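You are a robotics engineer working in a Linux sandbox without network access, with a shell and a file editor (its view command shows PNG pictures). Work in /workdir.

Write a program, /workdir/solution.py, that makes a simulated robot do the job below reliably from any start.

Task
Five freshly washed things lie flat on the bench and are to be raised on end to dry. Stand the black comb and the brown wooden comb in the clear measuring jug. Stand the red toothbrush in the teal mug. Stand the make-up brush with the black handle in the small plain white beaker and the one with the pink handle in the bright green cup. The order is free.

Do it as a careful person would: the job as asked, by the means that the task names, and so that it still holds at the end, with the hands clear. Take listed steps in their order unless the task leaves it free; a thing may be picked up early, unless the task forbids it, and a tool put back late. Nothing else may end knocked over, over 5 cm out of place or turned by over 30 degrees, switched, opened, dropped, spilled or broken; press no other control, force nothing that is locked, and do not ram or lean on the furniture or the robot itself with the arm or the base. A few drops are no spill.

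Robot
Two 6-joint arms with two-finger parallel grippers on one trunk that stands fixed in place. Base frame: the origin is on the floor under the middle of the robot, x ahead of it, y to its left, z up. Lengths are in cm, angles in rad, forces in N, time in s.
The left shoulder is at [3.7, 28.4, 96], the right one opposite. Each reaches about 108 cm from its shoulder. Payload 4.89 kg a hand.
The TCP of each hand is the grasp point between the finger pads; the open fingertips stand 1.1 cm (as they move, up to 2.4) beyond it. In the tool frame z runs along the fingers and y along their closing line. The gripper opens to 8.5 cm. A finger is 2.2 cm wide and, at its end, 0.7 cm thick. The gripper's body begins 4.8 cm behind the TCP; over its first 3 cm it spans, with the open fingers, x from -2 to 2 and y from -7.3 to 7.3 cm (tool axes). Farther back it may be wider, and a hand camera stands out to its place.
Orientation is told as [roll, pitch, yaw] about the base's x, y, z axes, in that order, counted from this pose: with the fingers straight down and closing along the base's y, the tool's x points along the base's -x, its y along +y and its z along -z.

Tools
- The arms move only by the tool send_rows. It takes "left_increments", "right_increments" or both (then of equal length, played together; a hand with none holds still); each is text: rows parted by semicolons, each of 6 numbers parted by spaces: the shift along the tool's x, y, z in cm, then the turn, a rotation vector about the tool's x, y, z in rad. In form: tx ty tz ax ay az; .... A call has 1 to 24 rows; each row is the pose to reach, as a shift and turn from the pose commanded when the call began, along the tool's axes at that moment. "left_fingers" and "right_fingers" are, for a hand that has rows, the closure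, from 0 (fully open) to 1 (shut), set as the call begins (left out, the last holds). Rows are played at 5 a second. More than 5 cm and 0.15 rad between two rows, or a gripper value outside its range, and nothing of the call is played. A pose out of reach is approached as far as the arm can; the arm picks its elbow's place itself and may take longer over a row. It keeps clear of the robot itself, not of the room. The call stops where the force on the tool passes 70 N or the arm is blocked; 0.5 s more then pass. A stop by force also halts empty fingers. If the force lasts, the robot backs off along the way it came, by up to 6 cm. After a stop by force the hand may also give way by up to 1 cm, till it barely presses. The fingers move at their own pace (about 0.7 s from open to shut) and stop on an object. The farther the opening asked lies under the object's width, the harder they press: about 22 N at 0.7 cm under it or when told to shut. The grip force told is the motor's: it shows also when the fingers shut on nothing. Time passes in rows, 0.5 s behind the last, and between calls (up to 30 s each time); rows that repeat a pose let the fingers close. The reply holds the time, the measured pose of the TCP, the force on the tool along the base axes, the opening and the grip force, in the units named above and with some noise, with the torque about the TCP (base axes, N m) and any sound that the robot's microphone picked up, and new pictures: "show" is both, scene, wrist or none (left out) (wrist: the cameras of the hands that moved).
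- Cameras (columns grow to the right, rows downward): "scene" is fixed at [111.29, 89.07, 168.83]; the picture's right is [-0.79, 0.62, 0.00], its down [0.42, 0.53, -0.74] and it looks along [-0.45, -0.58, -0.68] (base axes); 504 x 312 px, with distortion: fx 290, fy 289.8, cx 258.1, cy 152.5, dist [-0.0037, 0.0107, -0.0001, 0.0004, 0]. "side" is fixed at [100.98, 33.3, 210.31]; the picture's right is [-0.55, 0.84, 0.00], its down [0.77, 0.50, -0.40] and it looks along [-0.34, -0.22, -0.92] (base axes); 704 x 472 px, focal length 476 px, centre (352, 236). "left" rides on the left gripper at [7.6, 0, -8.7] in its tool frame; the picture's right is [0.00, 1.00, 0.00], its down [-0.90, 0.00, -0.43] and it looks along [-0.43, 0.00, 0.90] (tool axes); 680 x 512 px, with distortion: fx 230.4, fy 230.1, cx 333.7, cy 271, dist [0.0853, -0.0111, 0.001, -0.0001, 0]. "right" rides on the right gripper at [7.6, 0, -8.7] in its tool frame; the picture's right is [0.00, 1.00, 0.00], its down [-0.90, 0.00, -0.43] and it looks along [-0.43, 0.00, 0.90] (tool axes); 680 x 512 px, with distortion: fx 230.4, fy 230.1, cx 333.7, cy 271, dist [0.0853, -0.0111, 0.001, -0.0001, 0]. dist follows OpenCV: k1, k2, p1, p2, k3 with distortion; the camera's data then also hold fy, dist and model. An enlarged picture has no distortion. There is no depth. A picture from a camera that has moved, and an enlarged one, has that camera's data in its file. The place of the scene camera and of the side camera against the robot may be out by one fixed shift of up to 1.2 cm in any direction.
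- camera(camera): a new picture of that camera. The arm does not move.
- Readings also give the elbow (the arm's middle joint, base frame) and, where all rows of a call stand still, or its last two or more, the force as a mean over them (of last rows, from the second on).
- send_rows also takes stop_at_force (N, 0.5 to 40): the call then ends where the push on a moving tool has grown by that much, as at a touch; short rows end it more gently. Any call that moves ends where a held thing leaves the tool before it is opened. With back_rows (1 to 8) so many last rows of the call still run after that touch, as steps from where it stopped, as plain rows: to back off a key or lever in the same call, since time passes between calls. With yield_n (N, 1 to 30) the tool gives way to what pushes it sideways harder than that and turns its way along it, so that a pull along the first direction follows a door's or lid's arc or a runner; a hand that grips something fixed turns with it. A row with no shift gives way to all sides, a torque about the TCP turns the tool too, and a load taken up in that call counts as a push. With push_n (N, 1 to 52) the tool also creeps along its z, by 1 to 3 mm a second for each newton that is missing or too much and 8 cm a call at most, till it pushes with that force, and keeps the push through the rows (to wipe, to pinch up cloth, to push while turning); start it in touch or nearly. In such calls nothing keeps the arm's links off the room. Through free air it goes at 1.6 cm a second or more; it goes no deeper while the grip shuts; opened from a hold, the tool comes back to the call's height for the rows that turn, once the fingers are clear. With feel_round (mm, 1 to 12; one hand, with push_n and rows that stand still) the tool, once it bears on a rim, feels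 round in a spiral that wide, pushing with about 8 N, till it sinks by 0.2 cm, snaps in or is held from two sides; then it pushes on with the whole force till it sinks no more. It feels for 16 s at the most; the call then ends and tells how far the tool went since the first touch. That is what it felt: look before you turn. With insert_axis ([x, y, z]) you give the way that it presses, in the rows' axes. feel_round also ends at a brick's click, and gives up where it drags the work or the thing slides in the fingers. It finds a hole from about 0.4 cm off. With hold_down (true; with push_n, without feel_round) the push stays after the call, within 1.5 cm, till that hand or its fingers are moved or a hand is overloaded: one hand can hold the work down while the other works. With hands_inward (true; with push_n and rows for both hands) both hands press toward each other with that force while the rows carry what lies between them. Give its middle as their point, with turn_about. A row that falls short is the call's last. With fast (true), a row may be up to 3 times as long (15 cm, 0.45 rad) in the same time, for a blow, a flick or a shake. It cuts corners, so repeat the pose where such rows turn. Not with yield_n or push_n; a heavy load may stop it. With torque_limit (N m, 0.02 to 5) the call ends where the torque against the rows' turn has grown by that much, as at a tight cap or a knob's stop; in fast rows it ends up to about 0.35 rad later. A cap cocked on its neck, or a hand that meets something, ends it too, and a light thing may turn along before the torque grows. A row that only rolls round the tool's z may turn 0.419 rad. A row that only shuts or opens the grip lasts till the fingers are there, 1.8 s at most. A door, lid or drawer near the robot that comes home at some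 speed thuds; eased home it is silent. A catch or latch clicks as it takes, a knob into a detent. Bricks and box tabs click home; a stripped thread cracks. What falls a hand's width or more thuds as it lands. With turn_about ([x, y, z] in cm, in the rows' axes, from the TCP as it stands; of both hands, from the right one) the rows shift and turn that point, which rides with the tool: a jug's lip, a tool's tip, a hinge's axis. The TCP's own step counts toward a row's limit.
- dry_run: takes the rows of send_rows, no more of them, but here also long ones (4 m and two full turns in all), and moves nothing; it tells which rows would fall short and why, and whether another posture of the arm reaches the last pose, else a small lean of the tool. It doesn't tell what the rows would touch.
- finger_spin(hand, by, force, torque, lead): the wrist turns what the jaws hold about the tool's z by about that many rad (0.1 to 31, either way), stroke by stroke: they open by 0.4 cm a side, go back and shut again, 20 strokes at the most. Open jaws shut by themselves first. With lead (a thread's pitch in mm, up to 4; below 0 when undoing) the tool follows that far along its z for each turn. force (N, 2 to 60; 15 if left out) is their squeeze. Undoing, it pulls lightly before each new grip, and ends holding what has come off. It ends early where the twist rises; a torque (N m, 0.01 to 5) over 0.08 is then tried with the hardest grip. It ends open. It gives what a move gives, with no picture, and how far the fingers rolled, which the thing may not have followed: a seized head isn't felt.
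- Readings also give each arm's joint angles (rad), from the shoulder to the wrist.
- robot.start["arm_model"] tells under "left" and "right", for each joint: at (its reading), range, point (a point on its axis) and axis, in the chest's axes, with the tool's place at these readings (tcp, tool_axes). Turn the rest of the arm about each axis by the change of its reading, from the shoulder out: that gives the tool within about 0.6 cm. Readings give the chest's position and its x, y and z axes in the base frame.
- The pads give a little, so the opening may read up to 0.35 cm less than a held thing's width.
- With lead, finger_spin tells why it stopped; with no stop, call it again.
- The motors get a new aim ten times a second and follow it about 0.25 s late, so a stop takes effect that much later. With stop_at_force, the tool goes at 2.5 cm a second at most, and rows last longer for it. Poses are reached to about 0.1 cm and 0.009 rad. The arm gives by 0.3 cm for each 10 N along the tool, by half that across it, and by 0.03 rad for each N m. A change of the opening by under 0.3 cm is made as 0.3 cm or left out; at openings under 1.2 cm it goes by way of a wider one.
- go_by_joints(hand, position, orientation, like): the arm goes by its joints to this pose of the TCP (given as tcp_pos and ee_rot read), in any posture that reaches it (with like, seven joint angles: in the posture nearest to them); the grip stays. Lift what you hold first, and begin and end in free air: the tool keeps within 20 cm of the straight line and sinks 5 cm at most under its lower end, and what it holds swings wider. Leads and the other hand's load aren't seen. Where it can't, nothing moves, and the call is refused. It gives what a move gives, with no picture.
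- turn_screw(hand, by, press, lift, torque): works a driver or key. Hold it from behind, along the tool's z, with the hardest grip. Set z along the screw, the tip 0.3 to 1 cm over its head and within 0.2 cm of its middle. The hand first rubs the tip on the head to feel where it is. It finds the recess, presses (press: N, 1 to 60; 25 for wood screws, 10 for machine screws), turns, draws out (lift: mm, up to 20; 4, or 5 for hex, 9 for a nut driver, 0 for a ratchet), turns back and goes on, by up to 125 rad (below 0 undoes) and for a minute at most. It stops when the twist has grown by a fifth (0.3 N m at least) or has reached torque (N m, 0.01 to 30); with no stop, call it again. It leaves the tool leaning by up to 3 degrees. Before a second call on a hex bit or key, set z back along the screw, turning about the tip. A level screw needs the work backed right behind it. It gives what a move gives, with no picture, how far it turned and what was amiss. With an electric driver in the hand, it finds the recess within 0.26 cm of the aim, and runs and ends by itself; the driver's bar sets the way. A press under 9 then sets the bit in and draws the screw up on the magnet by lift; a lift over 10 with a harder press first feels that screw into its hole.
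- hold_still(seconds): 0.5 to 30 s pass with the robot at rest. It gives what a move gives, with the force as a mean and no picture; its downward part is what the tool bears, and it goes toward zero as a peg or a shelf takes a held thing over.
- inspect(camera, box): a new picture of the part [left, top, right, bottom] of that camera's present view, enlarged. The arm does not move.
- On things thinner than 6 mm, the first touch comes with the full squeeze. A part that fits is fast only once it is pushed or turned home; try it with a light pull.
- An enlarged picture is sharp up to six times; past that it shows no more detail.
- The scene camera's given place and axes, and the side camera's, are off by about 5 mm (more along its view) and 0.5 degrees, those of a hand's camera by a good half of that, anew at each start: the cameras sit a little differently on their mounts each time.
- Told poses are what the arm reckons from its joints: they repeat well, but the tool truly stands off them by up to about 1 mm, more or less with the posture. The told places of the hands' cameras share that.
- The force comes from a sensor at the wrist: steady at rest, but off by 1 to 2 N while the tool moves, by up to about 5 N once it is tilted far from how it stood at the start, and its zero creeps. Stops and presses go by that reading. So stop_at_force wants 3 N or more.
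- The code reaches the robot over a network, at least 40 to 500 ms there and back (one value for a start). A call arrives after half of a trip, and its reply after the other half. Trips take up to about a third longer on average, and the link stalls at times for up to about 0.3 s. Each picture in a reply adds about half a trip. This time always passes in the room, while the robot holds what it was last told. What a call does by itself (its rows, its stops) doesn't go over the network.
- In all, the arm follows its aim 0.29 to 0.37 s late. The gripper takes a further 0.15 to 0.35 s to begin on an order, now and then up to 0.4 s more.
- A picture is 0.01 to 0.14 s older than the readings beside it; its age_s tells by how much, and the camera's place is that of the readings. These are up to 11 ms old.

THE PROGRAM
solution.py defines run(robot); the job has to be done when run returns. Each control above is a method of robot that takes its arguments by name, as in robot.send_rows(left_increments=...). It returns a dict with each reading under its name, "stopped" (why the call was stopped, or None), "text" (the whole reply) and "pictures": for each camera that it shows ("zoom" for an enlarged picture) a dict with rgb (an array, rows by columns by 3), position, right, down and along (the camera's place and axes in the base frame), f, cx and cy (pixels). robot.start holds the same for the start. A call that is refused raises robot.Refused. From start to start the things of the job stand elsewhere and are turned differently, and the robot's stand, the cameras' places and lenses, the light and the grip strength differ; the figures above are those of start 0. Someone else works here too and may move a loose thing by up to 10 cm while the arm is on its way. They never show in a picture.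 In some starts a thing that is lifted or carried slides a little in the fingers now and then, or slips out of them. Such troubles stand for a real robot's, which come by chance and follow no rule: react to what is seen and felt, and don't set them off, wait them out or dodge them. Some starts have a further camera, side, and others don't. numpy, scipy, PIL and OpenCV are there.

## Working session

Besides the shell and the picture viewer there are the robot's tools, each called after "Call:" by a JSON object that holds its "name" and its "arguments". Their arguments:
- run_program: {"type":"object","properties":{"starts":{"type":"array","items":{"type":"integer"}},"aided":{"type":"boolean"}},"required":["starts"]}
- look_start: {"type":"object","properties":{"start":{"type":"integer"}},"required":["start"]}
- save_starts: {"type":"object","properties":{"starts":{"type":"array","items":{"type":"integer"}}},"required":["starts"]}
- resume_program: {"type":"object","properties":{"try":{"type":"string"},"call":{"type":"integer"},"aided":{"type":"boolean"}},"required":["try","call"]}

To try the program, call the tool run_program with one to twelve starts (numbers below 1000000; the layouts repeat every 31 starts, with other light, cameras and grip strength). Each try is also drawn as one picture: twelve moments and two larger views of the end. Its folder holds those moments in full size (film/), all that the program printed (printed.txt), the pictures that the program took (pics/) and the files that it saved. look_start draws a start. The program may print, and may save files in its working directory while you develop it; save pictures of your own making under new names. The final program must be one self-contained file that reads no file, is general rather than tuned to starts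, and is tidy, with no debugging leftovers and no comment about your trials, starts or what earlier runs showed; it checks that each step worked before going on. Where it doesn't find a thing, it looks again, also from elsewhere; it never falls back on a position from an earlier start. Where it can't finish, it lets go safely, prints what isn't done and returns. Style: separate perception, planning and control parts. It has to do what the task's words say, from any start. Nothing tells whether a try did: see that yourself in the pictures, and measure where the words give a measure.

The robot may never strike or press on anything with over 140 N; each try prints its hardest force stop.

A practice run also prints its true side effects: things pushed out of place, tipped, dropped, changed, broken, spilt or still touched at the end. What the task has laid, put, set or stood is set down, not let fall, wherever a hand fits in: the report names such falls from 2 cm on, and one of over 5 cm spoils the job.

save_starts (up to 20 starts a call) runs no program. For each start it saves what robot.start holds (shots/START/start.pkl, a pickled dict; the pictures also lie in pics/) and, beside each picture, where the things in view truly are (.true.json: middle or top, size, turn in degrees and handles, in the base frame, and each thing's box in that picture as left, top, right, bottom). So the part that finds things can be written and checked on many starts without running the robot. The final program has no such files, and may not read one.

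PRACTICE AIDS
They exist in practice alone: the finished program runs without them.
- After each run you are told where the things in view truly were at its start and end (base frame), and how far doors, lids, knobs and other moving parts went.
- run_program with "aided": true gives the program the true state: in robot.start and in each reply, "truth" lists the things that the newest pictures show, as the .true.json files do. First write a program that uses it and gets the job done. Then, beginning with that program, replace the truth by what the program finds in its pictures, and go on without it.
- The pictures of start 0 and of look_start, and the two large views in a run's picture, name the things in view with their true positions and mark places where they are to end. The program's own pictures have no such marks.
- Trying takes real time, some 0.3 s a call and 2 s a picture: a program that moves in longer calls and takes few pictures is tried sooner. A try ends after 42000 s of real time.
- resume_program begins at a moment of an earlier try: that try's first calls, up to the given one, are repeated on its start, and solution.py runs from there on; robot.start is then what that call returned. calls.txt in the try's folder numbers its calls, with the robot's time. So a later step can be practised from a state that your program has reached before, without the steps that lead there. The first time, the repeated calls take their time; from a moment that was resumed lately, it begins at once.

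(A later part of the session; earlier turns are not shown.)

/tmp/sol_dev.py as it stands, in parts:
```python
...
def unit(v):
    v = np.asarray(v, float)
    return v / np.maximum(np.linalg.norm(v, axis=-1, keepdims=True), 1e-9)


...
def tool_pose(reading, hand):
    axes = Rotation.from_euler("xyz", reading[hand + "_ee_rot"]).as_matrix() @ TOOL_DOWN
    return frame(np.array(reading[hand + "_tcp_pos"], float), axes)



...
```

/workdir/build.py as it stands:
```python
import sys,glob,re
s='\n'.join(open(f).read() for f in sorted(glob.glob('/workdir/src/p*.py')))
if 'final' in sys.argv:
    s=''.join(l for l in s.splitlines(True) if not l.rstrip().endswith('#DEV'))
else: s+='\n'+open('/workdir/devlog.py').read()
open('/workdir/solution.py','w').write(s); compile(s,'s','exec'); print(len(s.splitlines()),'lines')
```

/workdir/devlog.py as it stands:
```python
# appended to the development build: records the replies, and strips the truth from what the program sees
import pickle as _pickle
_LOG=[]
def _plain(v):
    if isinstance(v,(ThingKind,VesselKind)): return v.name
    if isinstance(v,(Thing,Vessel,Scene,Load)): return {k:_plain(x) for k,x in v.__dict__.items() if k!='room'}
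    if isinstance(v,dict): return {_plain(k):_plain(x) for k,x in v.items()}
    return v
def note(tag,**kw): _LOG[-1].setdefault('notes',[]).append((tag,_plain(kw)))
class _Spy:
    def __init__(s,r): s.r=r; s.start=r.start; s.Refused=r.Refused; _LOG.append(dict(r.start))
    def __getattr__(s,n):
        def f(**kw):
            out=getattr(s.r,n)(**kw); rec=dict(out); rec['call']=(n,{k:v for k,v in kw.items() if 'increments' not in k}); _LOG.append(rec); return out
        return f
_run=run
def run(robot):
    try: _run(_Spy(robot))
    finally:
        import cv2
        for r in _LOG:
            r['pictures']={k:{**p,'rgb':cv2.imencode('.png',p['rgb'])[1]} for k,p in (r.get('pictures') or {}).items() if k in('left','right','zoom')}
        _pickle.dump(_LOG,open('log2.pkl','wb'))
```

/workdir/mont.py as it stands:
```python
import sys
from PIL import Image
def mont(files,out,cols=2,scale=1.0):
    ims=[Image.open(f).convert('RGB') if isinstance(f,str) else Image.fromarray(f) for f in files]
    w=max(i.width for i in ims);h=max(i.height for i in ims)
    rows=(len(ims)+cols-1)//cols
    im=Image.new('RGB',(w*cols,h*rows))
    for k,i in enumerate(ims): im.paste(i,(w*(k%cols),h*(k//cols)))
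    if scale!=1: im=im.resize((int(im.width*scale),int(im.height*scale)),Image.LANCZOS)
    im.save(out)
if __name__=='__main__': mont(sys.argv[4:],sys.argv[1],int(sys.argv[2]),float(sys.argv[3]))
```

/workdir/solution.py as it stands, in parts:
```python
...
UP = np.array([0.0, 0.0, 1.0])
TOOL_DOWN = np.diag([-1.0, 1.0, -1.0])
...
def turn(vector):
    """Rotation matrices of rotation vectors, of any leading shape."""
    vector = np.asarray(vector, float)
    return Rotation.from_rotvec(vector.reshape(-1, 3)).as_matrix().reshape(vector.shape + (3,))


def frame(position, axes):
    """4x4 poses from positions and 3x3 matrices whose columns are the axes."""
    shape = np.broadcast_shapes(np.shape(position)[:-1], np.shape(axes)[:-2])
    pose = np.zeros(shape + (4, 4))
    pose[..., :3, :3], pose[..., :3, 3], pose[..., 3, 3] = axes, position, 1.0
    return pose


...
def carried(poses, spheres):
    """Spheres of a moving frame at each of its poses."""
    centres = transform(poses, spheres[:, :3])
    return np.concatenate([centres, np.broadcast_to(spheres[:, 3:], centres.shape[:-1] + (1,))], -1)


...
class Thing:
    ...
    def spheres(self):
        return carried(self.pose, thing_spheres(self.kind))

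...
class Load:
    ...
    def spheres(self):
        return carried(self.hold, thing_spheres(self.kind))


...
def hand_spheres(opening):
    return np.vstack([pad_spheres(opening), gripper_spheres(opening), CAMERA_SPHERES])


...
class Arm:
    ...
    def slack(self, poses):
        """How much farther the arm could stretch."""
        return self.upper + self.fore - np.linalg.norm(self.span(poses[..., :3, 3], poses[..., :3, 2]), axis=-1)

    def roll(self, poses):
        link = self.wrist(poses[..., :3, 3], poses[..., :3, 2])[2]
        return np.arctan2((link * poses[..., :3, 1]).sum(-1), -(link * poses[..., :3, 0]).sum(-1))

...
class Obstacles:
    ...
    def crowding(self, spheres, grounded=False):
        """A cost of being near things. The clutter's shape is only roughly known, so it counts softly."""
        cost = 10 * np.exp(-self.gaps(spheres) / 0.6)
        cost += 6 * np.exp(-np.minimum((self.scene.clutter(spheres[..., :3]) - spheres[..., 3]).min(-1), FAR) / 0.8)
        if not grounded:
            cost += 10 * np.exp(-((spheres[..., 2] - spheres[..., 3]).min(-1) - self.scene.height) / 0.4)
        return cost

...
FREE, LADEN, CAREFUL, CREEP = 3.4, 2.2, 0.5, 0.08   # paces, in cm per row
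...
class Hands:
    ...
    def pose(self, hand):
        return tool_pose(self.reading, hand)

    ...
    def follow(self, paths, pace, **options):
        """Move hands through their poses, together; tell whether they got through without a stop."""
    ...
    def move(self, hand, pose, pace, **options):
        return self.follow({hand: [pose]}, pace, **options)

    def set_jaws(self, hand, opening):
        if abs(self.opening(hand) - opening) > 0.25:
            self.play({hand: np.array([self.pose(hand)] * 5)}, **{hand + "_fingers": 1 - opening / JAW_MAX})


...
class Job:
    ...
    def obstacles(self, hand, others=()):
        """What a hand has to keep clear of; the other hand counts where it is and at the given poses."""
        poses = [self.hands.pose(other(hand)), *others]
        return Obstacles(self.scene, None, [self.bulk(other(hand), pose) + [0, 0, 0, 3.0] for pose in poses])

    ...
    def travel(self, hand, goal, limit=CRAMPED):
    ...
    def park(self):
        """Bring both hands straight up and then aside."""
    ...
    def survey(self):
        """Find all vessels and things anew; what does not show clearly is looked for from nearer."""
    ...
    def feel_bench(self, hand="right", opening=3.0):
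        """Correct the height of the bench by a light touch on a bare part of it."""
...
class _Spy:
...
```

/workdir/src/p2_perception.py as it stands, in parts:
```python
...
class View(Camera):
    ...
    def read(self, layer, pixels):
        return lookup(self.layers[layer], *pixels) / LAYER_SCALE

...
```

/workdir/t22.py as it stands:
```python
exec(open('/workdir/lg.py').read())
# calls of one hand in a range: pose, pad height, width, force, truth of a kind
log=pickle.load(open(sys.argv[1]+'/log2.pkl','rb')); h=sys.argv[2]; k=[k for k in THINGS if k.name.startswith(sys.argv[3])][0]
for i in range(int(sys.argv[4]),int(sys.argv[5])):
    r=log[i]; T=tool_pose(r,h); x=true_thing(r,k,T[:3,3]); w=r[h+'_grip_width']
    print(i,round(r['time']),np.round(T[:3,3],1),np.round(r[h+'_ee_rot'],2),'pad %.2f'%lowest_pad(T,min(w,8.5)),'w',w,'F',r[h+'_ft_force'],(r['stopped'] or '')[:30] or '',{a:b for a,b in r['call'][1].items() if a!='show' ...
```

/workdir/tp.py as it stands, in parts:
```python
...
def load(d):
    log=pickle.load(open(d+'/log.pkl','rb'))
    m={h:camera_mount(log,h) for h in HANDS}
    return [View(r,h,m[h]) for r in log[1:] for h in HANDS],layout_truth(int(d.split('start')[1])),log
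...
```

View /workdir/runs/018_start97/film.png

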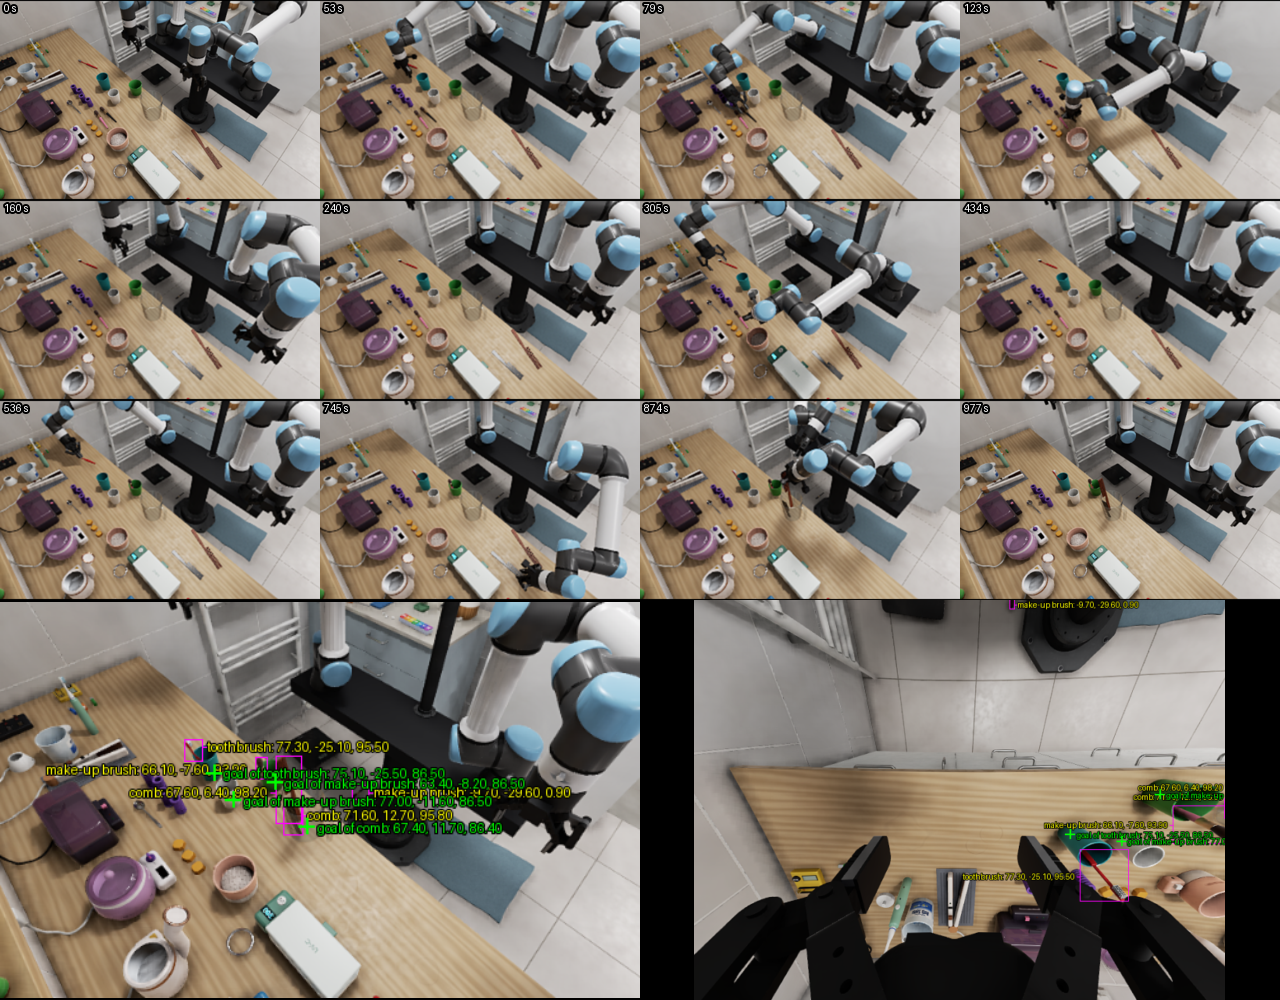

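```bash
cd /workdir && python3 t22.py runs/018_start97 left "black m" 24 52 2>&1 | cut -c1-230; echo; python3 t22.py runs/018_start97 right "black m" 18 34 2>&1 | cut -c1-230
```

```text
24 79 [ 55.2  58.1 122. ] [ 0.    0.   -0.01] pad 120.85 w 8.53 F [-0.1, -0.1, 0.4]  {'stop_at_force': 7.0}  
25 80 [ 55.2  58.1 122. ] [ 0.    0.   -0.01] pad 120.85 w 8.53 F [0.0, 0.0, 0.4]   ([86.3, -6.0, 87.0], -86.0, 9) ['look']
26 82 [ 55.2  58.2 122. ] [ 0.    0.   -0.01] pad 120.86 w 8.53 F [-0.1, -0.2, 0.3]    
27 84 [ 55.2  58.1 122. ] [ 0.    0.   -0.01] pad 120.85 w 8.53 F [0.1, -0.2, 0.4] stopped in row 6 (right hand): {'stop_at_force': 4.0}  
28 85 [ 55.2  58.2 122. ] [ 0.    0.   -0.01] pad 120.85 w 8.53 F [-0.2, -0.1, 0.2] stopped in row 4 (right hand): {'stop_at_force': 4.0}  
29 88 [ 55.2  58.1 122. ] [ 0.    0.   -0.01] pad 120.85 w 8.53 F [0.1, 0.0, 0.5]    
30 89 [ 55.2  58.1 122. ] [ 0.    0.   -0.01] pad 120.85 w 8.53 F [-0.1, -0.1, 0.4]    
31 96 [ 55.2  58.1 122. ] [ 0.    0.   -0.01] pad 120.85 w 8.53 F [0.0, -0.1, 0.4]    
32 99 [ 55.2  58.1 122. ] [ 0.    0.   -0.01] pad 119.57 w 2.88 F [0.2, 0.0, 0.3]  {'left_fingers': np.float64(0.6617647058823529)}  
33 103 [ 75.9  17.2 122. ] [-0.17  0.12  1.06] pad 119.14 w 2.88 F [0.0, -0.6, 0.1]    
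34 106 [84.9 -0.3 97.6] [-0.11  0.28  1.62] pad 94.77 w 2.88 F [-0.3, -0.9, 1.0]    
35 108 [84.9 -0.4 97.6] [-0.11  0.28  1.62] pad 94.78 w 2.88 F [-0.3, -1.0, 1.0]   ([86.3, -6.0, 87.0], -86.0, 9) ['look']
36 110 [85.6 -1.3 92.7] [-0.11  0.28  1.61] pad 89.89 w 2.88 F [-0.2, -0.5, 0.7]    
37 113 [86.2 -2.3 89.9] [-0.11  0.28  1.61] pad 87.10 w 2.88 F [0.0, -0.6, 0.4]  {'stop_at_force': 7.0}  
38 114 [86.2 -2.3 89.9] [-0.11  0.28  1.61] pad 87.12 w 2.88 F [-0.1, -0.7, 0.5]   ([86.3, -6.0, 87.0], -86.0, 9) ['look']
39 116 [86.  -2.5 89.4] [-0.11  0.28  1.62] pad 86.60 w 2.88 F [0.2, -0.9, 0.8]    
40 119 [85.9 -2.4 88.7] [-0.11  0.28  1.63] pad 85.89 w 2.88 F [0.3, -1.4, 1.9] stopped in row 15 (left hand): {'stop_at_force': 4.0}  
41 121 [85.9 -2.4 88.8] [-0.11  0.28  1.63] pad 86.01 w 2.88 F [-0.1, -1.0, 1.1]    
42 123 [85.9 -2.4 88.8] [-0.11  0.28  1.63] pad 86.04 w 1.16 F [-0.2, -0.9, 0.8]  {'left_fingers': 1.0}  
43 125 [86.  -2.4 90.3] [-0.11  0.28  1.63] pad 87.55 w 1.16 F [0.0, -1.1, 0.1]  {'stop_at_force': 7.0}  
44 127 [86.  -2.4 93.3] [-0.11  0.28  1.63] pad 90.55 w 1.16 F [0.2, -0.8, 0.0]    
45 131 [ 73.6 -12.8 106.4] [-0.05  0.28  1.61] pad 103.65 w 1.16 F [0.3, -0.5, 0.5]    
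46 133 [ 62.4 -22.4 103.9] [0.   0.28 1.57] pad 101.26 w 0.0 F [-0.1, -0.6, 0.7] stopped in row 9 (left hand):    ['slip']
47 136 [ 62.4 -22.4 103.9] [0.   0.28 1.57] pad 101.26 w 0.0 F [-0.2, -0.6, 0.9]  {'right_fingers': 0.0}  
48 138 [ 62.4 -22.4 112. ] [0.   0.28 1.57] pad 109.34 w 0.0 F [0.0, -0.8, 0.2]    
49 141 [ 58.6  19.5 117.3] [-0.1   0.08  0.65] pad 114.72 w 0.0 F [-0.2, -0.7, 0.1]    
50 145 [ 55.   57.9 122. ] [ 0.  0. -0.] pad 119.57 w 0.0 F [0.2, -0.4, 0.6]    
51 148 [ 55.   57.9 122. ] [ 0.  0. -0.] pad 120.89 w 8.53 F [0.0, -0.5, 0.7]  {'left_fingers': 0.0}  

18 63 [ 77.9 -41.   90.8] [-0. -0.  0.] pad 88.41 w 2.95 F [-0.1, -0.5, 0.5]    
19 65 [ 78.  -41.   97.4] [-0. -0.  0.] pad 95.01 w 2.95 F [0.0, -0.7, -0.2]    
20 67 [ 78.  -41.   97.4] [-0.   -0.   -0.01] pad 95.03 w 3.28 F [-0.1, -0.6, 0.0]  {'right_fingers': np.float64(0.6164705882352941)}  
21 73 [ 86.7 -15.8  95.2] [-0.    0.75 -1.51] pad 92.74 w 3.28 F [-0.4, -2.3, 1.6]    
22 74 [ 86.7 -15.8  95.2] [-0.    0.75 -1.51] pad 92.74 w 3.28 F [-0.2, -2.2, 1.3]   ([86.3, -6.0, 87.0], -86.0, 9) ['look']
23 76 [ 86.9 -12.4  91.5] [-0.    0.75 -1.5 ] pad 89.04 w 3.28 F [-0.4, -2.5, 1.2]    
24 79 [86.7 -9.8 89.6] [-0.    0.75 -1.49] pad 87.14 w 3.28 F [-0.6, -2.3, 0.8]  {'stop_at_force': 7.0}  
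25 80 [86.7 -9.8 89.6] [-0.    0.75 -1.49] pad 87.14 w 3.28 F [-0.7, -2.2, 0.7]   ([86.3, -6.0, 87.0], -86.0, 9) ['look']
26 82 [86.7 -9.8 89.4] [ 0.01  0.73 -1.5 ] pad 86.91 w 3.28 F [-1.0, -2.5, 7.6]    
27 84 [86.7 -9.8 89.4] [ 0.01  0.73 -1.5 ] pad 86.88 w 3.28 F [-0.8, -2.0, 3.8] stopped in row 6 (right hand): {'stop_at_force': 4.0}  
28 85 [86.7 -9.7 89.5] [ 0.    0.74 -1.5 ] pad 87.02 w 3.28 F [-1.4, -1.3, 3.1] stopped in row 4 (right hand): {'stop_at_force': 4.0}  
29 88 [ 86.8 -11.4  91.3] [ 0.    0.75 -1.5 ] pad 88.79 w 3.28 F [-0.4, -2.0, 1.1]    
30 89 [ 87.1 -15.8  96.2] [ 0.    0.74 -1.49] pad 93.69 w 3.28 F [-0.7, -2.1, 0.6]    
31 96 [ 54.9 -58.  121.9] [ 0. -0. -0.] pad 119.55 w 3.28 F [1.0, -0.1, -0.2]    
32 99 [ 54.9 -58.  121.9] [ 0. -0. -0.] pad 119.55 w 3.28 F [0.9, -0.2, 0.2]  {'left_fingers': np.float64(0.6617647058823529)}  
33 103 [ 54.9 -58.  121.9] [ 0. -0. -0.] pad 119.55 w 3.28 F [0.4, 0.3, 0.0]    
```

```bash
cd /workdir && cat > t48.py <<'E'
exec(open('/workdir/lg.py').read())
log=pickle.load(open('runs/018_start97/log2.pkl','rb'))
for i in range(23,30):
    r=log[i]; print(i,r['right_tcp_pos'],r['right_ee_rot'],r['right_ft_force'],r['right_ft_torque'])
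F=np.array(log[26]['right_ft_force'])-log[25]['right_ft_force']; M=np.array(log[26]['right_ft_torque'])-log[25]['right_ft_torque']
T=tool_pose(log[26],'right'); r0=np.cross(F,M)/(F@F)*100
print(F,M,r0)
for s in (0,2,4,6,8): 
    p=T[:3,3]+r0+unit(F)*s; print(p.round(1),(np.linalg.inv(T)@np.r_[p,1])[:3].round(1))
for x in log[25]['truth']: print(x)
E
python3 t48.py
```

```text
23 [86.86, -12.43, 91.51] [-0.002, 0.75, -1.501] [-0.4, -2.5, 1.2] [0.21, -0.12, -0.04]
24 [86.71, -9.78, 89.61] [-0.003, 0.749, -1.494] [-0.6, -2.3, 0.8] [0.22, -0.11, -0.05]
25 [86.71, -9.78, 89.61] [-0.003, 0.749, -1.492] [-0.7, -2.2, 0.7] [0.23, -0.13, -0.06]
26 [86.7, -9.77, 89.4] [0.007, 0.73, -1.496] [-1.0, -2.5, 7.6] [-0.43, -0.28, -0.1]
27 [86.66, -9.77, 89.38] [0.009, 0.728, -1.496] [-0.8, -2.0, 3.8] [-0.09, -0.21, -0.04]
28 [86.66, -9.71, 89.5] [0.002, 0.738, -1.501] [-1.4, -1.3, 3.1] [-0.03, -0.22, -0.11]
29 [86.75, -11.4, 91.26] [0.0, 0.749, -1.501] [-0.4, -2.0, 1.1] [0.16, -0.08, -0.04]
[-0.3 -0.3  6.9] [-0.66 -0.15 -0.04] [ 2.1908349  -9.55430006 -0.32015066]
[ 88.9 -19.3  89.1] [-7.4  1.5 -6.2]
[ 88.8 -19.4  91.1] [-6.2  1.4 -7.8]
[ 88.7 -19.5  93.1] [-4.9  1.3 -9.3]
[ 88.6 -19.6  95.1] [ -3.6   1.3 -10.8]
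[ 88.5 -19.7  97.1] [ -2.3   1.2 -12.4]
{'name': 'toothbrush', 'centre': [72.2, -53.6, 86.7], 'size': [18.0, 1.4, 1.5], 'yaw': -73.0, 'tilt': 0, 'foot_top_z': [86.0, 87.5]}
{'name': 'tooth mug', 'top': [75.1, -25.5, 86.5], 'size': [4.0, 4.0], 'yaw': 16.0}
{'name': 'comb', 'centre': [75.0, 45.0, 86.2], 'size': [19.0, 2.8, 0.5], 'yaw': -90.0, 'tilt': 0, 'foot_top_z': [86.0, 86.5]}
{'name': 'bench jug', 'top': [67.4, 11.7, 86.4], 'size': [7.2, 7.2], 'yaw': 95.0}
{'name': 'comb', 'centre': [61.8, 46.2, 86.2], 'size': [24.0, 2.8, 0.5], 'yaw': -107.0, 'tilt': 0, 'foot_top_z': [86.0, 86.5]}
{'name': 'make-up brush', 'centre': [86.3, -6.0, 87.0], 'size': [14.8, 2.2, 2.2], 'yaw': -86.0, 'tilt': 9, 'foot_top_z': [85.7, 88.4]}
{'name': 'rinse beaker', 'top': [77.0, -11.6, 86.5], 'size': [3.6, 3.6], 'yaw': 81.0}
{'name': 'make-up brush', 'centre': [91.2, -6.0, 87.0], 'size': [14.8, 2.2, 2.2], 'yaw': -95.0, 'tilt': 9, 'foot_top_z': [85.7, 88.4]}
{'name': 'soda cup', 'top': [63.4, -8.2, 86.5], 'size': [4.6, 4.6], 'yaw': 150.0}
{'name': 'rinsing beaker', 'centre': [77.0, -11.6, 90.0], 'size': [6.4, 6.2, 8.0], 'yaw': 81.0, 'tilt': 0, 'foot_top_z': [86.0, 94.0]}
{'name': 'heated roller', 'centre': [90.0, -19.5, 89.0], 'size': [3.2, 3.2, 6.1], 'yaw': -90.0, 'tilt': 0, 'foot_top_z': [86.0, 92.1]}
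{'name': 'wax block', 'centre': [97.0, -9.0, 86.7], 'size': [3.4, 3.4, 1.4], 'yaw': -50.0, 'tilt': 0, 'foot_top_z': [86.0, 87.4]}
{'name': 'wax block', 'centre': [97.0, -4.0, 86.7], 'size': [3.4, 3.4, 1.4], 'yaw': -70.0, 'tilt': 0, 'foot_top_z': [86.0, 87.4]}
{'name': 'wax block', 'centre': [97.0, 1.0, 86.7], 'size': [3.4, 3.4, 1.4], 'yaw': -90.0, 'tilt': 0, 'foot_top_z': [86.0, 87.4]}
{'name': 'heated roller', 'centre': [91.2, -24.7, 89.0], 'size': [3.2, 3.2, 6.1], 'yaw': -90.0, 'tilt': 0, 'foot_top_z': [86.0, 92.1]}
{'name': 'brush washer switch', 'centre': [90.8, 6.1, 89.3], 'handles': [[90.8, 6.1, 89.5]], 'moves': 'slides', 'axis': [1.0, 0.0, 0.0], 'now': 0.0, 'shut_open': [0.0, 1.8]}
```

```bash
cd /workdir && ls runs/018_start97/film | head -20; python3 - <<'E'
import cv2,glob,numpy as np
f=sorted(glob.glob('/workdir/runs/018_start97/film/*'))
a=cv2.imread(f[2]); print(f[2],a.shape)
b=cv2.imread(f[0])
h,w=a.shape[:2]
c=[cv2.resize(x[int(h*.2):int(h*.75),int(w*.15):int(w*.55)],None,fx=3,fy=3,interpolation=cv2.INTER_CUBIC) for x in (b,a)]
cv2.imwrite('/workdir/v.png',np.hstack(c))
E
```

```text
00_0s.png
01_53s.png
02_79s.png
03_123s.png
04_160s.png
05_240s.png
06_305s.png
07_434s.png
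08_536s.png
09_745s.png
10_874s.png
11_977s.png
/workdir/runs/018_start97/film/02_79s.png (400, 640, 3)
```

View /workdir/v.png

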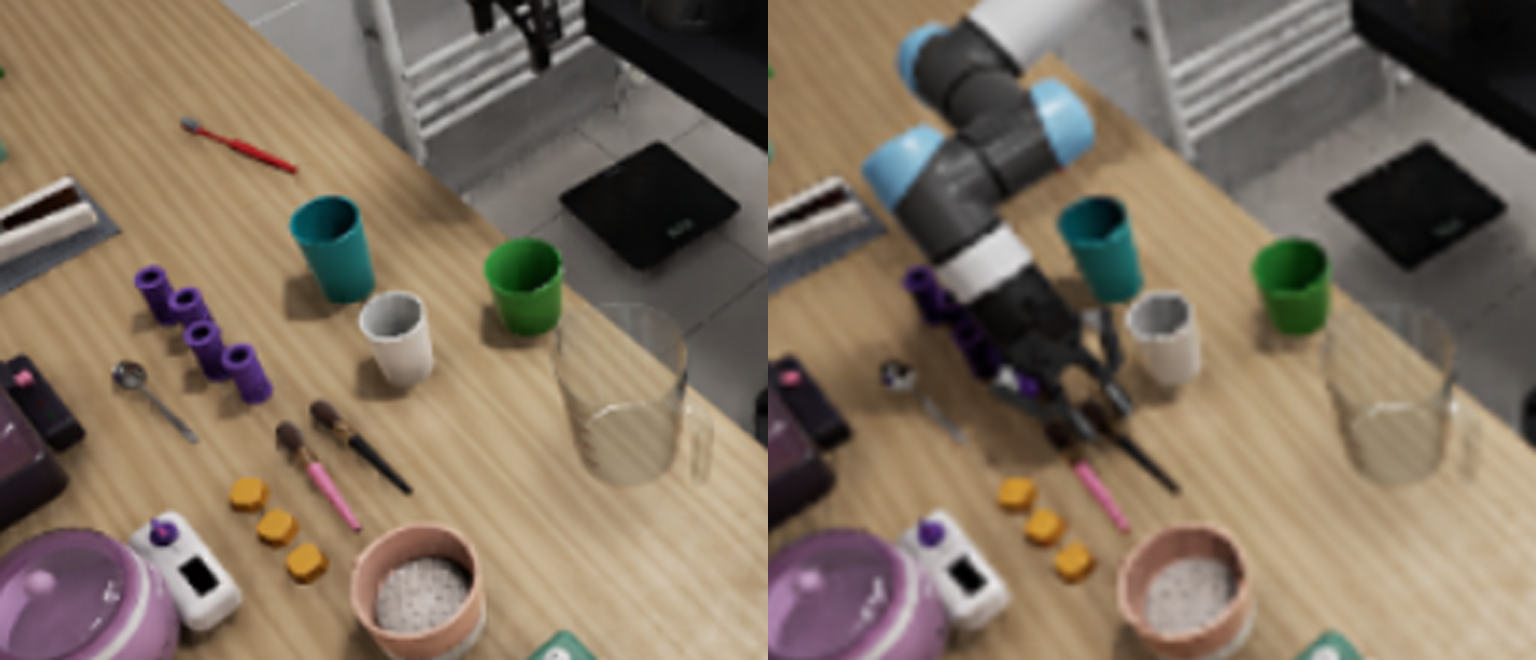

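```bash
cd /workdir && cat > probe_exp.py <<'E'

def run(robot):
    robot=_Spy(robot)
    job=Job(robot); job.survey(); job.feel_bench(); sc=job.scene; H=job.hands
    edge=round(float(sc.outline[:,0].min())/5)*5; print('edge',sc.outline[:,0].min(),edge,sc.height)
    hand='right'; arm=job.arms[hand]; ob=job.obstacles(hand); op=3.2
    H.set_jaws(hand,op)
    out=[]
    for spin in (0,np.pi/2,np.pi):
        best=None
        for y in np.arange(-70,0,4):
            for sg in (1,-1):
                R=turn([0,0.8,0])@TOOL_DOWN@turn(sg*spin*UP)
                P=frame(np.array([[edge-d,y,86-d+4] for d in (2,6,10,14)]),R)
                c=(ob.crowding(arm.spheres(P),True)+ob.crowding(carried(P,hand_spheres(op))+[0,0,0,3],True)+1e3*(abs(arm.roll(P))>3.05)+1e3*(arm.slack(P)<2)).max()+0.002*abs(y+42)
                if best is None or c<best[0]: best=(c,y,R)
        c,y,R=best; print('spin',spin,'y',y,'cost',round(c,2))
        if c>50: continue
        job.travel(hand,frame([edge-3,y,106],R),99)
        for d in (1.5,3,4.5,6,7.5,9,10.5,12,13.5,15,17):
            S=np.vstack([carried(frame([edge-d,y,0],R),hand_spheres(op)),arm.spheres(frame([edge-d,y,80],R))-[0,0,80,0]])
            dx=np.maximum(edge-S[:,0],0); ok=dx<S[:,3]
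            z=(86-S[ok,2]+np.sqrt(S[ok,3]**2-dx[ok]**2)).max()
            H.follow({hand:[frame([edge-d,y,max(z+4,H.pose(hand)[2,3])],R),frame([edge-d,y,z+4],R)]},LADEN,stop_at_force=6)
            r0=robot.hold_still(seconds=0.5)
            thru=H.move(hand,frame([edge-d,y,z-3],R),0.2,stop_at_force=4)
            r1=robot.hold_still(seconds=0.5); H.reading=r1; T=H.pose(hand)
            F=np.array(r1[hand+'_ft_force'])-r0[hand+'_ft_force']; M=np.array(r1[hand+'_ft_torque'])-r0[hand+'_ft_torque']
            e=(np.linalg.inv(T)@[edge,y,86,1])[:3]
            print(d,'thru' if thru else 'stop','model z',round(z,2),'real',round(T[2,3],2),'edge in tool',e.round(1),'F',F.round(1),'M',M.round(2))
            H.move(hand,frame([edge-d,y,max(z+4,T[2,3]+2)],R),LADEN)
        H.move(hand,frame([edge-d,y,106],R),FREE)
    job.park()
E
python3 build.py && cat probe_exp.py >> solution.py && python3 -c "compile(open('solution.py').read(),'s','exec')"
```

```text
1971 lines
```

Call:
{"name": "run_program", "arguments": {"starts": [97], "aided": true}}

```text
start 97: the program ran to its end; ended at 478 s after 209 calls; force stops 0; side effects: none; picture: runs/019_start97/film.png
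truly, at the start (base frame, cm): toothbrush middle [72.2, -53.6, 86.7], turned -73.0 degrees; tooth mug top [75.1, -25.5, 86.5], turned 16.0 degrees; comb middle [75.0, 45.0, 86.2], turned -90.0 degrees; bench jug top [67.4, 11.7, 86.4], turned 95.0 degrees; comb middle [61.8, 46.2, 86.2], turned -107.0 degrees; make-up brush middle [86.3, -6.0, 87.0], turned -86.0 degrees; rinse beaker top [77.0, -11.6, 86.5], turned 81.0 degrees; make-up brush middle [91.2, -6.0, 87.0], turned -95.0 degrees; soda cup top [63.4, -8.2, 86.5], turned 150.0 degrees; weighing cup middle [63.4, -8.2, 89.8], turned 150.0 degrees; bench jug middle [67.3, 13.1, 93.2], turned 95.0 degrees; tooth mug middle [75.1, -25.5, 91.0], turned 16.0 degrees; rinsing beaker middle [77.0, -11.6, 90.0], turned 81.0 degrees; ultraviolet steriliser box start button middle [87.8, 25.9, 91.2], slid to -0.0 (shut 0.0, open 0.3); heated roller middle [90.0, -19.5, 89.0], turned -90.0 degrees; heated roller middle [90.0, -29.9, 89.0], turned -90.0 degrees
truly, at the end (base frame, cm): toothbrush middle [72.2, -53.6, 86.7], turned -73.0 degrees; tooth mug top [75.1, -25.5, 86.5], turned 16.0 degrees; comb middle [75.0, 45.0, 86.2], turned -90.0 degrees; bench jug top [67.4, 11.7, 86.4], turned 95.0 degrees; comb middle [61.8, 46.2, 86.2], turned -107.0 degrees; make-up brush middle [86.3, -6.0, 87.0], turned -86.0 degrees; rinse beaker top [77.0, -11.6, 86.5], turned 81.0 degrees; make-up brush middle [91.2, -6.0, 87.0], turned -95.0 degrees; soda cup top [63.4, -8.2, 86.5], turned 150.0 degrees
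truly, parts that move: ultraviolet steriliser box start button slides from 0 (shut) to 3 (open) mm: -0 at the start, -0 to -0 on the way, -0 at the end; brush washer switch slides from 0 (shut) to 18 (open) mm: 0 at the start, 0 to 0 on the way, 0 at the end; brush washer pad turns from 0 (shut) to 360 (open) degrees: 0 at the start, 0 to 0 on the way, 0 at the end; electric toothbrush power button slides from 0 (shut) to 3 (open) mm: -0 at the start, -0 to -0 on the way, -0 at the end; ultraviolet steriliser box lid turns from 0 (shut) to 100 (open) degrees: -0 at the start, -0 to -0 on the way, -0 at the end; straightener arm turns from 0 (shut) to 9 (open) degrees: 9 at the start, 9 to 9 on the way, 9 at the end
03  0.04 -0.03]
17 stop model z 74.93 real 76.96 edge in tool [ -5.6   0.  -18.4] F [ 0.  -0.4  1.3] M [ 0.03 -0.18 -0.06]
spin 1.5707963267948966 y -38 cost 0.06
1.5 stop model z 88.72 real 89.12 edge in tool [-0.  -3.3  1.1] F [0.1 0.3 0.7] M [-0.04 -0.03  0.03]
3 stop model z 87.83 real 88.97 edge in tool [ 0.  -4.2 -0.1] F [-1.6  0.3  0.6] M [-0.02 -0.02  0.04]
4.5 stop model z 87.83 real 87.62 edge in tool [ 0.1 -4.3 -2. ] F [-0.6 -0.3  1.3] M [-0.03 -0.05 -0.03]
6 stop model z 87.36 real 87.62 edge in tool [ 0.  -5.3 -3.1] F [0.4 0.  0.7] M [-0.05  0.06  0.02]
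7.5 stop model z 86.87 real 87.39 edge in tool [-0.  -6.2 -4.4] F [-1.1  0.9  3.1] M [-0.09 -0.04  0.12]
9 stop model z 86.1 real 86.89 edge in tool [-0.  -6.9 -5.8] F [ 0.8 -0.2  1.2] M [ 0.01 -0.02 -0.02]
10.5 stop model z 81.23 real 86.28 edge in tool [-0.1 -7.5 -7.3] F [-0.5  0.4  1.1] M [-0.05 -0.11  0.04]
12 stop model z 79.62 real 81.57 edge in tool [  0.1  -5.1 -11.6] F [ 0.3 -0.7  0.2] M [ 0.05  0.02 -0.07]
13.5 stop model z 78.15 real 80.02 edge in tool [ -0.   -5.1 -13.8] F [-1.6  0.1  0.1] M [-0.04 -0.11 -0.02]
15 stop model z 77.39 real 78.4 edge in tool [  0.   -5.1 -16. ] F [-1.6 -0.6 -0.2] M [ 0.05 -0.13 -0.06]
17 stop model z 74.93 real 76.47 edge in tool [  0.   -5.2 -18.8] F [-0.8 -0.3  0.5] M [ 0.01 -0.16 -0.04]
spin 3.141592653589793 y -70 cost 0.12
1.5 stop model z 87.39 real 88.1 edge in tool [ 2.5 -0.   0.4] F [ 0.6 -0.1  0.1] M [ 0.02  0.11 -0.02]
3 stop model z 87.39 real 86.58 edge in tool [ 2.5 -0.1 -1.8] F [-0.1 -0.4  0.6] M [ 0.02 -0.05 -0.03]
4.5 stop model z 87.39 real 86.45 edge in tool [ 3.5 -0.  -2.9] F [0.  0.2 0.2] M [-0.04 -0.01  0.04]
6 stop model z 87.39 real 86.38 edge in tool [ 4.5 -0.  -4. ] F [-0.2 -0.6  0.3] M [ 0.03 -0.06 -0.05]
7.5 stop model z 87.39 real 86.38 edge in tool [ 5.5 -0.  -5.1] F [0.7 0.8 0.6] M [-0.07  0.    0.1 ]
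9 stop model z 87.39 real 86.33 edge in tool [ 6.6  0.  -6.2] F [-1.   0.7  0. ] M [-0.07 -0.1   0.07]
10.5 stop model z 87.39 real 86.46 edge in tool [ 7.6 -0.1 -7.2] F [-0.4 -0.5  0. ] M [ 0.03 -0.05 -0.03]
12 stop model z 87.39 real 86.4 edge in tool [ 8.7  0.  -8.3] F [-0.7  0.1  0.1] M [-0.02 -0.07  0.02]
13.5 stop model z 87.32 real 86.45 edge in tool [ 9.7 -0.1 -9.4] F [-1.1 -0.1  0.6] M [ 0.   -0.19 -0.01]
15 stop model z 86.25 real 85.99 edge in tool [ 10.5   0.  -10.6] F [-0.3  0.3  0.4] M [-0.04 -0.02  0.02]
17 stop model z 74.93 real 76.51 edge in tool [  5.2   0.1 -18.7] F [-0.2  0.4  0.3] M [-0.04 -0.07  0.05]
```

```bash
cd /workdir && head -16 runs/019_start97/printed.txt | cut -c1-160; python3 build.py
```

```text
survey 86.25 [0.65, 0.74, 0.65, 0.52] [('black m', 0.67, 0), ('pink ma', 0.74, 0), ('red too', 0.82, 0), ('black c', 0.73, 0), ('brown c', 0.78, 0)]
  probe [ 78. -41.] 86.03
edge 58.0 60 86.03044462209537
spin 0 y -38 cost 0.05
1.5 stop model z 86.19 real 88.05 edge in tool [-2.5  0.   0.3] F [-0.2 -0.2  0. ] M [ 0.01 -0.03 -0.01]
3 stop model z 85.87 real 86.58 edge in tool [-2.5 -0.  -1.8] F [-1.  -0.3 -0.4] M [ 0.02 -0.05  0.  ]
4.5 stop model z 83.71 real 85.56 edge in tool [-2.8 -0.  -3.5] F [0.6 0.  0. ] M [ 0.    0.07 -0.01]
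6 stop model z 82.46 real 84.43 edge in tool [-3.1 -0.  -5.4] F [ 0.3  0.8 -0.3] M [-0.08  0.06  0.08]
7.5 stop model z 82.24 real 84.02 edge in tool [-3.8  0.  -6.8] F [-0.6 -0.1  0.7] M [ 0.01 -0.15  0.01]
9 stop model z 82.08 real 84.0 edge in tool [-4.8  0.  -7.9] F [-0.2  0.   0.1] M [ 0.01 -0.01  0.  ]
10.5 stop model z 81.23 real 84.05 edge in tool [-5.9  0.  -8.9] F [ 0.1 -0.2 -0.4] M [ 0.02  0.04 -0.03]
12 stop model z 79.62 real 83.66 edge in tool [ -6.7   0.1 -10.2] F [-1.4 -0.1 -0.8] M [ 0.02 -0.02 -0.04]
13.5 stop model z 78.15 real 82.1 edge in tool [ -6.7  -0.  -12.3] F [-0.7  0.8  0.5] M [-0.04 -0.08  0.07]
15 stop model z 77.39 real 78.37 edge in tool [ -5.2  -0.1 -16. ] F [-0.4 -0.3 -0.6] M [ 0.03  0.04 -0.03]
17 stop model z 74.93 real 76.96 edge in tool [ -5.6   0.  -18.4] F [ 0.  -0.4  1.3] M [ 0.03 -0.18 -0.06]
spin 1.5707963267948966 y -38 cost 0.06
1971 lines
```

```bash
cd /workdir && sed -e 's/for spin in (0,np.pi\/2,np.pi):/for spin in (0,0.5,-0.5,0.95,-0.95):/' -e 's/for sg in (1,-1):/for sg in (1,):/' -e 's/for d in (1.5,3,4.5,6,7.5,9,10.5,12,13.5,15,17):/for d in ((9,10,11,12,12.5,13) if spin==0 else (7,9,10.5,12)):/' -e 's/edge=round(float(sc.outline\[:,0\].min())\/5)\*5/edge=58.0/' -e "s/,'F',F.round(1),'M',M.round(2))/)/" probe_exp.py > probe_exp2.py && python3 build.py && cat probe_exp2.py >> solution.py && python3 -c "compile(open('solution.py').read(),'s','exec')"
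```

```text
1971 lines
```

Call:
{"name": "run_program", "arguments": {"starts": [97], "aided": true}}

```text
start 97: the program ran to its end; ended at 374 s after 152 calls; force stops 0; side effects: none; picture: runs/020_start97/film.png
truly, at the start (base frame, cm): toothbrush middle [72.2, -53.6, 86.7], turned -73.0 degrees; tooth mug top [75.1, -25.5, 86.5], turned 16.0 degrees; comb middle [75.0, 45.0, 86.2], turned -90.0 degrees; bench jug top [67.4, 11.7, 86.4], turned 95.0 degrees; comb middle [61.8, 46.2, 86.2], turned -107.0 degrees; make-up brush middle [86.3, -6.0, 87.0], turned -86.0 degrees; rinse beaker top [77.0, -11.6, 86.5], turned 81.0 degrees; make-up brush middle [91.2, -6.0, 87.0], turned -95.0 degrees; soda cup top [63.4, -8.2, 86.5], turned 150.0 degrees; weighing cup middle [63.4, -8.2, 89.8], turned 150.0 degrees; bench jug middle [67.3, 13.1, 93.2], turned 95.0 degrees; tooth mug middle [75.1, -25.5, 91.0], turned 16.0 degrees; rinsing beaker middle [77.0, -11.6, 90.0], turned 81.0 degrees; ultraviolet steriliser box start button middle [87.8, 25.9, 91.2], slid to -0.0 (shut 0.0, open 0.3); heated roller middle [90.0, -19.5, 89.0], turned -90.0 degrees; heated roller middle [90.0, -29.9, 89.0], turned -90.0 degrees
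truly, at the end (base frame, cm): toothbrush middle [72.2, -53.6, 86.7], turned -73.0 degrees; tooth mug top [75.1, -25.5, 86.5], turned 16.0 degrees; comb middle [75.0, 45.0, 86.2], turned -90.0 degrees; bench jug top [67.4, 11.7, 86.4], turned 95.0 degrees; comb middle [61.8, 46.2, 86.2], turned -107.0 degrees; make-up brush middle [86.3, -6.0, 87.0], turned -86.0 degrees; rinse beaker top [77.0, -11.6, 86.5], turned 81.0 degrees; make-up brush middle [91.2, -6.0, 87.0], turned -95.0 degrees; soda cup top [63.4, -8.2, 86.5], turned 150.0 degrees
truly, parts that move: ultraviolet steriliser box start button slides from 0 (shut) to 3 (open) mm: -0 at the start, -0 to -0 on the way, -0 at the end; brush washer switch slides from 0 (shut) to 18 (open) mm: 0 at the start, 0 to 0 on the way, 0 at the end; electric toothbrush power button slides from 0 (shut) to 3 (open) mm: -0 at the start, -0 to -0 on the way, -0 at the end; ultraviolet steriliser box lid turns from 0 (shut) to 100 (open) degrees: -0 at the start, -0 to -0 on the way, -0 at the end; brush washer pad turns from 0 (shut) to 360 (open) degrees: 0 at the start, 0 to 0 on the way, 0 at the end; straightener arm turns from 0 (shut) to 9 (open) degrees: 9 at the start, 9 to 9 on the way, 9 at the end
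survey 86.25 [0.64, 0.73, 0.64, 0.52] [('black m', 0.68, 0), ('pink ma', 0.73, 0), ('red too', 0.83, 0), ('black c', 0.74, 0), ('brown c', 0.79, 0)]
  probe [ 78. -41.] 86.05
edge 58.0 58.0 86.05452599345278
spin 0 y -38 cost 0.04
9 stop model z 82.08 real 84.02 edge in tool [-4.9 -0.1 -7.8]
10 stop model z 81.62 real 83.67 edge in tool [-5.3 -0.  -8.8]
11 stop model z 80.69 real 82.8 edge in tool [ -5.3  -0.  -10.1]
12 stop model z 79.62 real 81.8 edge in tool [ -5.3  -0.  -11.5]
12.5 stop model z 79.27 real 79.01 edge in tool [ -3.8  -0.  -13.8]
13 stop model z 78.79 real 78.55 edge in tool [ -3.7   0.1 -14.5]
spin 0.5 y -38 cost 0.04
7 stop model z 84.63 real 84.75 edge in tool [-3.5  1.9 -5.9]
9 stop model z 82.08 real 84.02 edge in tool [-4.2  2.4 -7.8]
10.5 stop model z 81.23 real 83.28 edge in tool [-4.8  2.5 -9.4]
12 stop model z 79.62 real 81.96 edge in tool [ -4.8   2.7 -11.4]
spin -0.5 y -38 cost 0.05
7 stop model z 84.63 real 84.78 edge in tool [-3.5 -1.9 -5.9]
9 stop model z 82.08 real 84.09 edge in tool [-4.3 -2.3 -7.8]
10.5 stop model z 81.23 real 83.25 edge in tool [-4.8 -2.6 -9.5]
12 stop model z 79.62 real 82.04 edge in tool [ -4.8  -2.5 -11.3]
spin 0.95 y -38 cost 0.04
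7 stop model z 86.41 real 86.54 edge in tool [-3.1  4.2 -4.6]
9 stop model z 85.42 real 85.62 edge in tool [-3.5  4.8 -6.6]
10.5 stop model z 81.23 real 81.95 edge in tool [ -2.6   3.6 -10.4]
12 stop model z 79.62 real 79.45 edge in tool [ -2.2   3.  -13.1]
spin -0.95 y -54 cost 0.06
7 stop model z 86.41 real 86.48 edge in tool [-3.1 -4.3 -4.7]
9 stop model z 85.42 real 85.51 edge in tool [-3.4 -4.8 -6.7]
10.5 stop model z 81.23 real 81.92 edge in tool [ -2.6  -3.5 -10.4]
12 stop model z 79.62 real 79.46 edge in tool [ -2.1  -3.  -13.2]
```

```bash
cd /workdir && cat runs/020_start97/printed.txt | cut -c1-160; python3 build.py
```

```text
survey 86.25 [0.64, 0.73, 0.64, 0.52] [('black m', 0.68, 0), ('pink ma', 0.73, 0), ('red too', 0.83, 0), ('black c', 0.74, 0), ('brown c', 0.79, 0)]
  probe [ 78. -41.] 86.05
edge 58.0 58.0 86.05452599345278
spin 0 y -38 cost 0.04
9 stop model z 82.08 real 84.02 edge in tool [-4.9 -0.1 -7.8]
10 stop model z 81.62 real 83.67 edge in tool [-5.3 -0.  -8.8]
11 stop model z 80.69 real 82.8 edge in tool [ -5.3  -0.  -10.1]
12 stop model z 79.62 real 81.8 edge in tool [ -5.3  -0.  -11.5]
12.5 stop model z 79.27 real 79.01 edge in tool [ -3.8  -0.  -13.8]
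13 stop model z 78.79 real 78.55 edge in tool [ -3.7   0.1 -14.5]
spin 0.5 y -38 cost 0.04
7 stop model z 84.63 real 84.75 edge in tool [-3.5  1.9 -5.9]
9 stop model z 82.08 real 84.02 edge in tool [-4.2  2.4 -7.8]
10.5 stop model z 81.23 real 83.28 edge in tool [-4.8  2.5 -9.4]
12 stop model z 79.62 real 81.96 edge in tool [ -4.8   2.7 -11.4]
spin -0.5 y -38 cost 0.05
7 stop model z 84.63 real 84.78 edge in tool [-3.5 -1.9 -5.9]
9 stop model z 82.08 real 84.09 edge in tool [-4.3 -2.3 -7.8]
10.5 stop model z 81.23 real 83.25 edge in tool [-4.8 -2.6 -9.5]
12 stop model z 79.62 real 82.04 edge in tool [ -4.8  -2.5 -11.3]
spin 0.95 y -38 cost 0.04
7 stop model z 86.41 real 86.54 edge in tool [-3.1  4.2 -4.6]
9 stop model z 85.42 real 85.62 edge in tool [-3.5  4.8 -6.6]
10.5 stop model z 81.23 real 81.95 edge in tool [ -2.6   3.6 -10.4]
12 stop model z 79.62 real 79.45 edge in tool [ -2.2   3.  -13.1]
spin -0.95 y -54 cost 0.06
7 stop model z 86.41 real 86.48 edge in tool [-3.1 -4.3 -4.7]
9 stop model z 85.42 real 85.51 edge in tool [-3.4 -4.8 -6.7]
10.5 stop model z 81.23 real 81.92 edge in tool [ -2.6  -3.5 -10.4]
12 stop model z 79.62 real 79.46 edge in tool [ -2.1  -3.  -13.2]
1971 lines
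```

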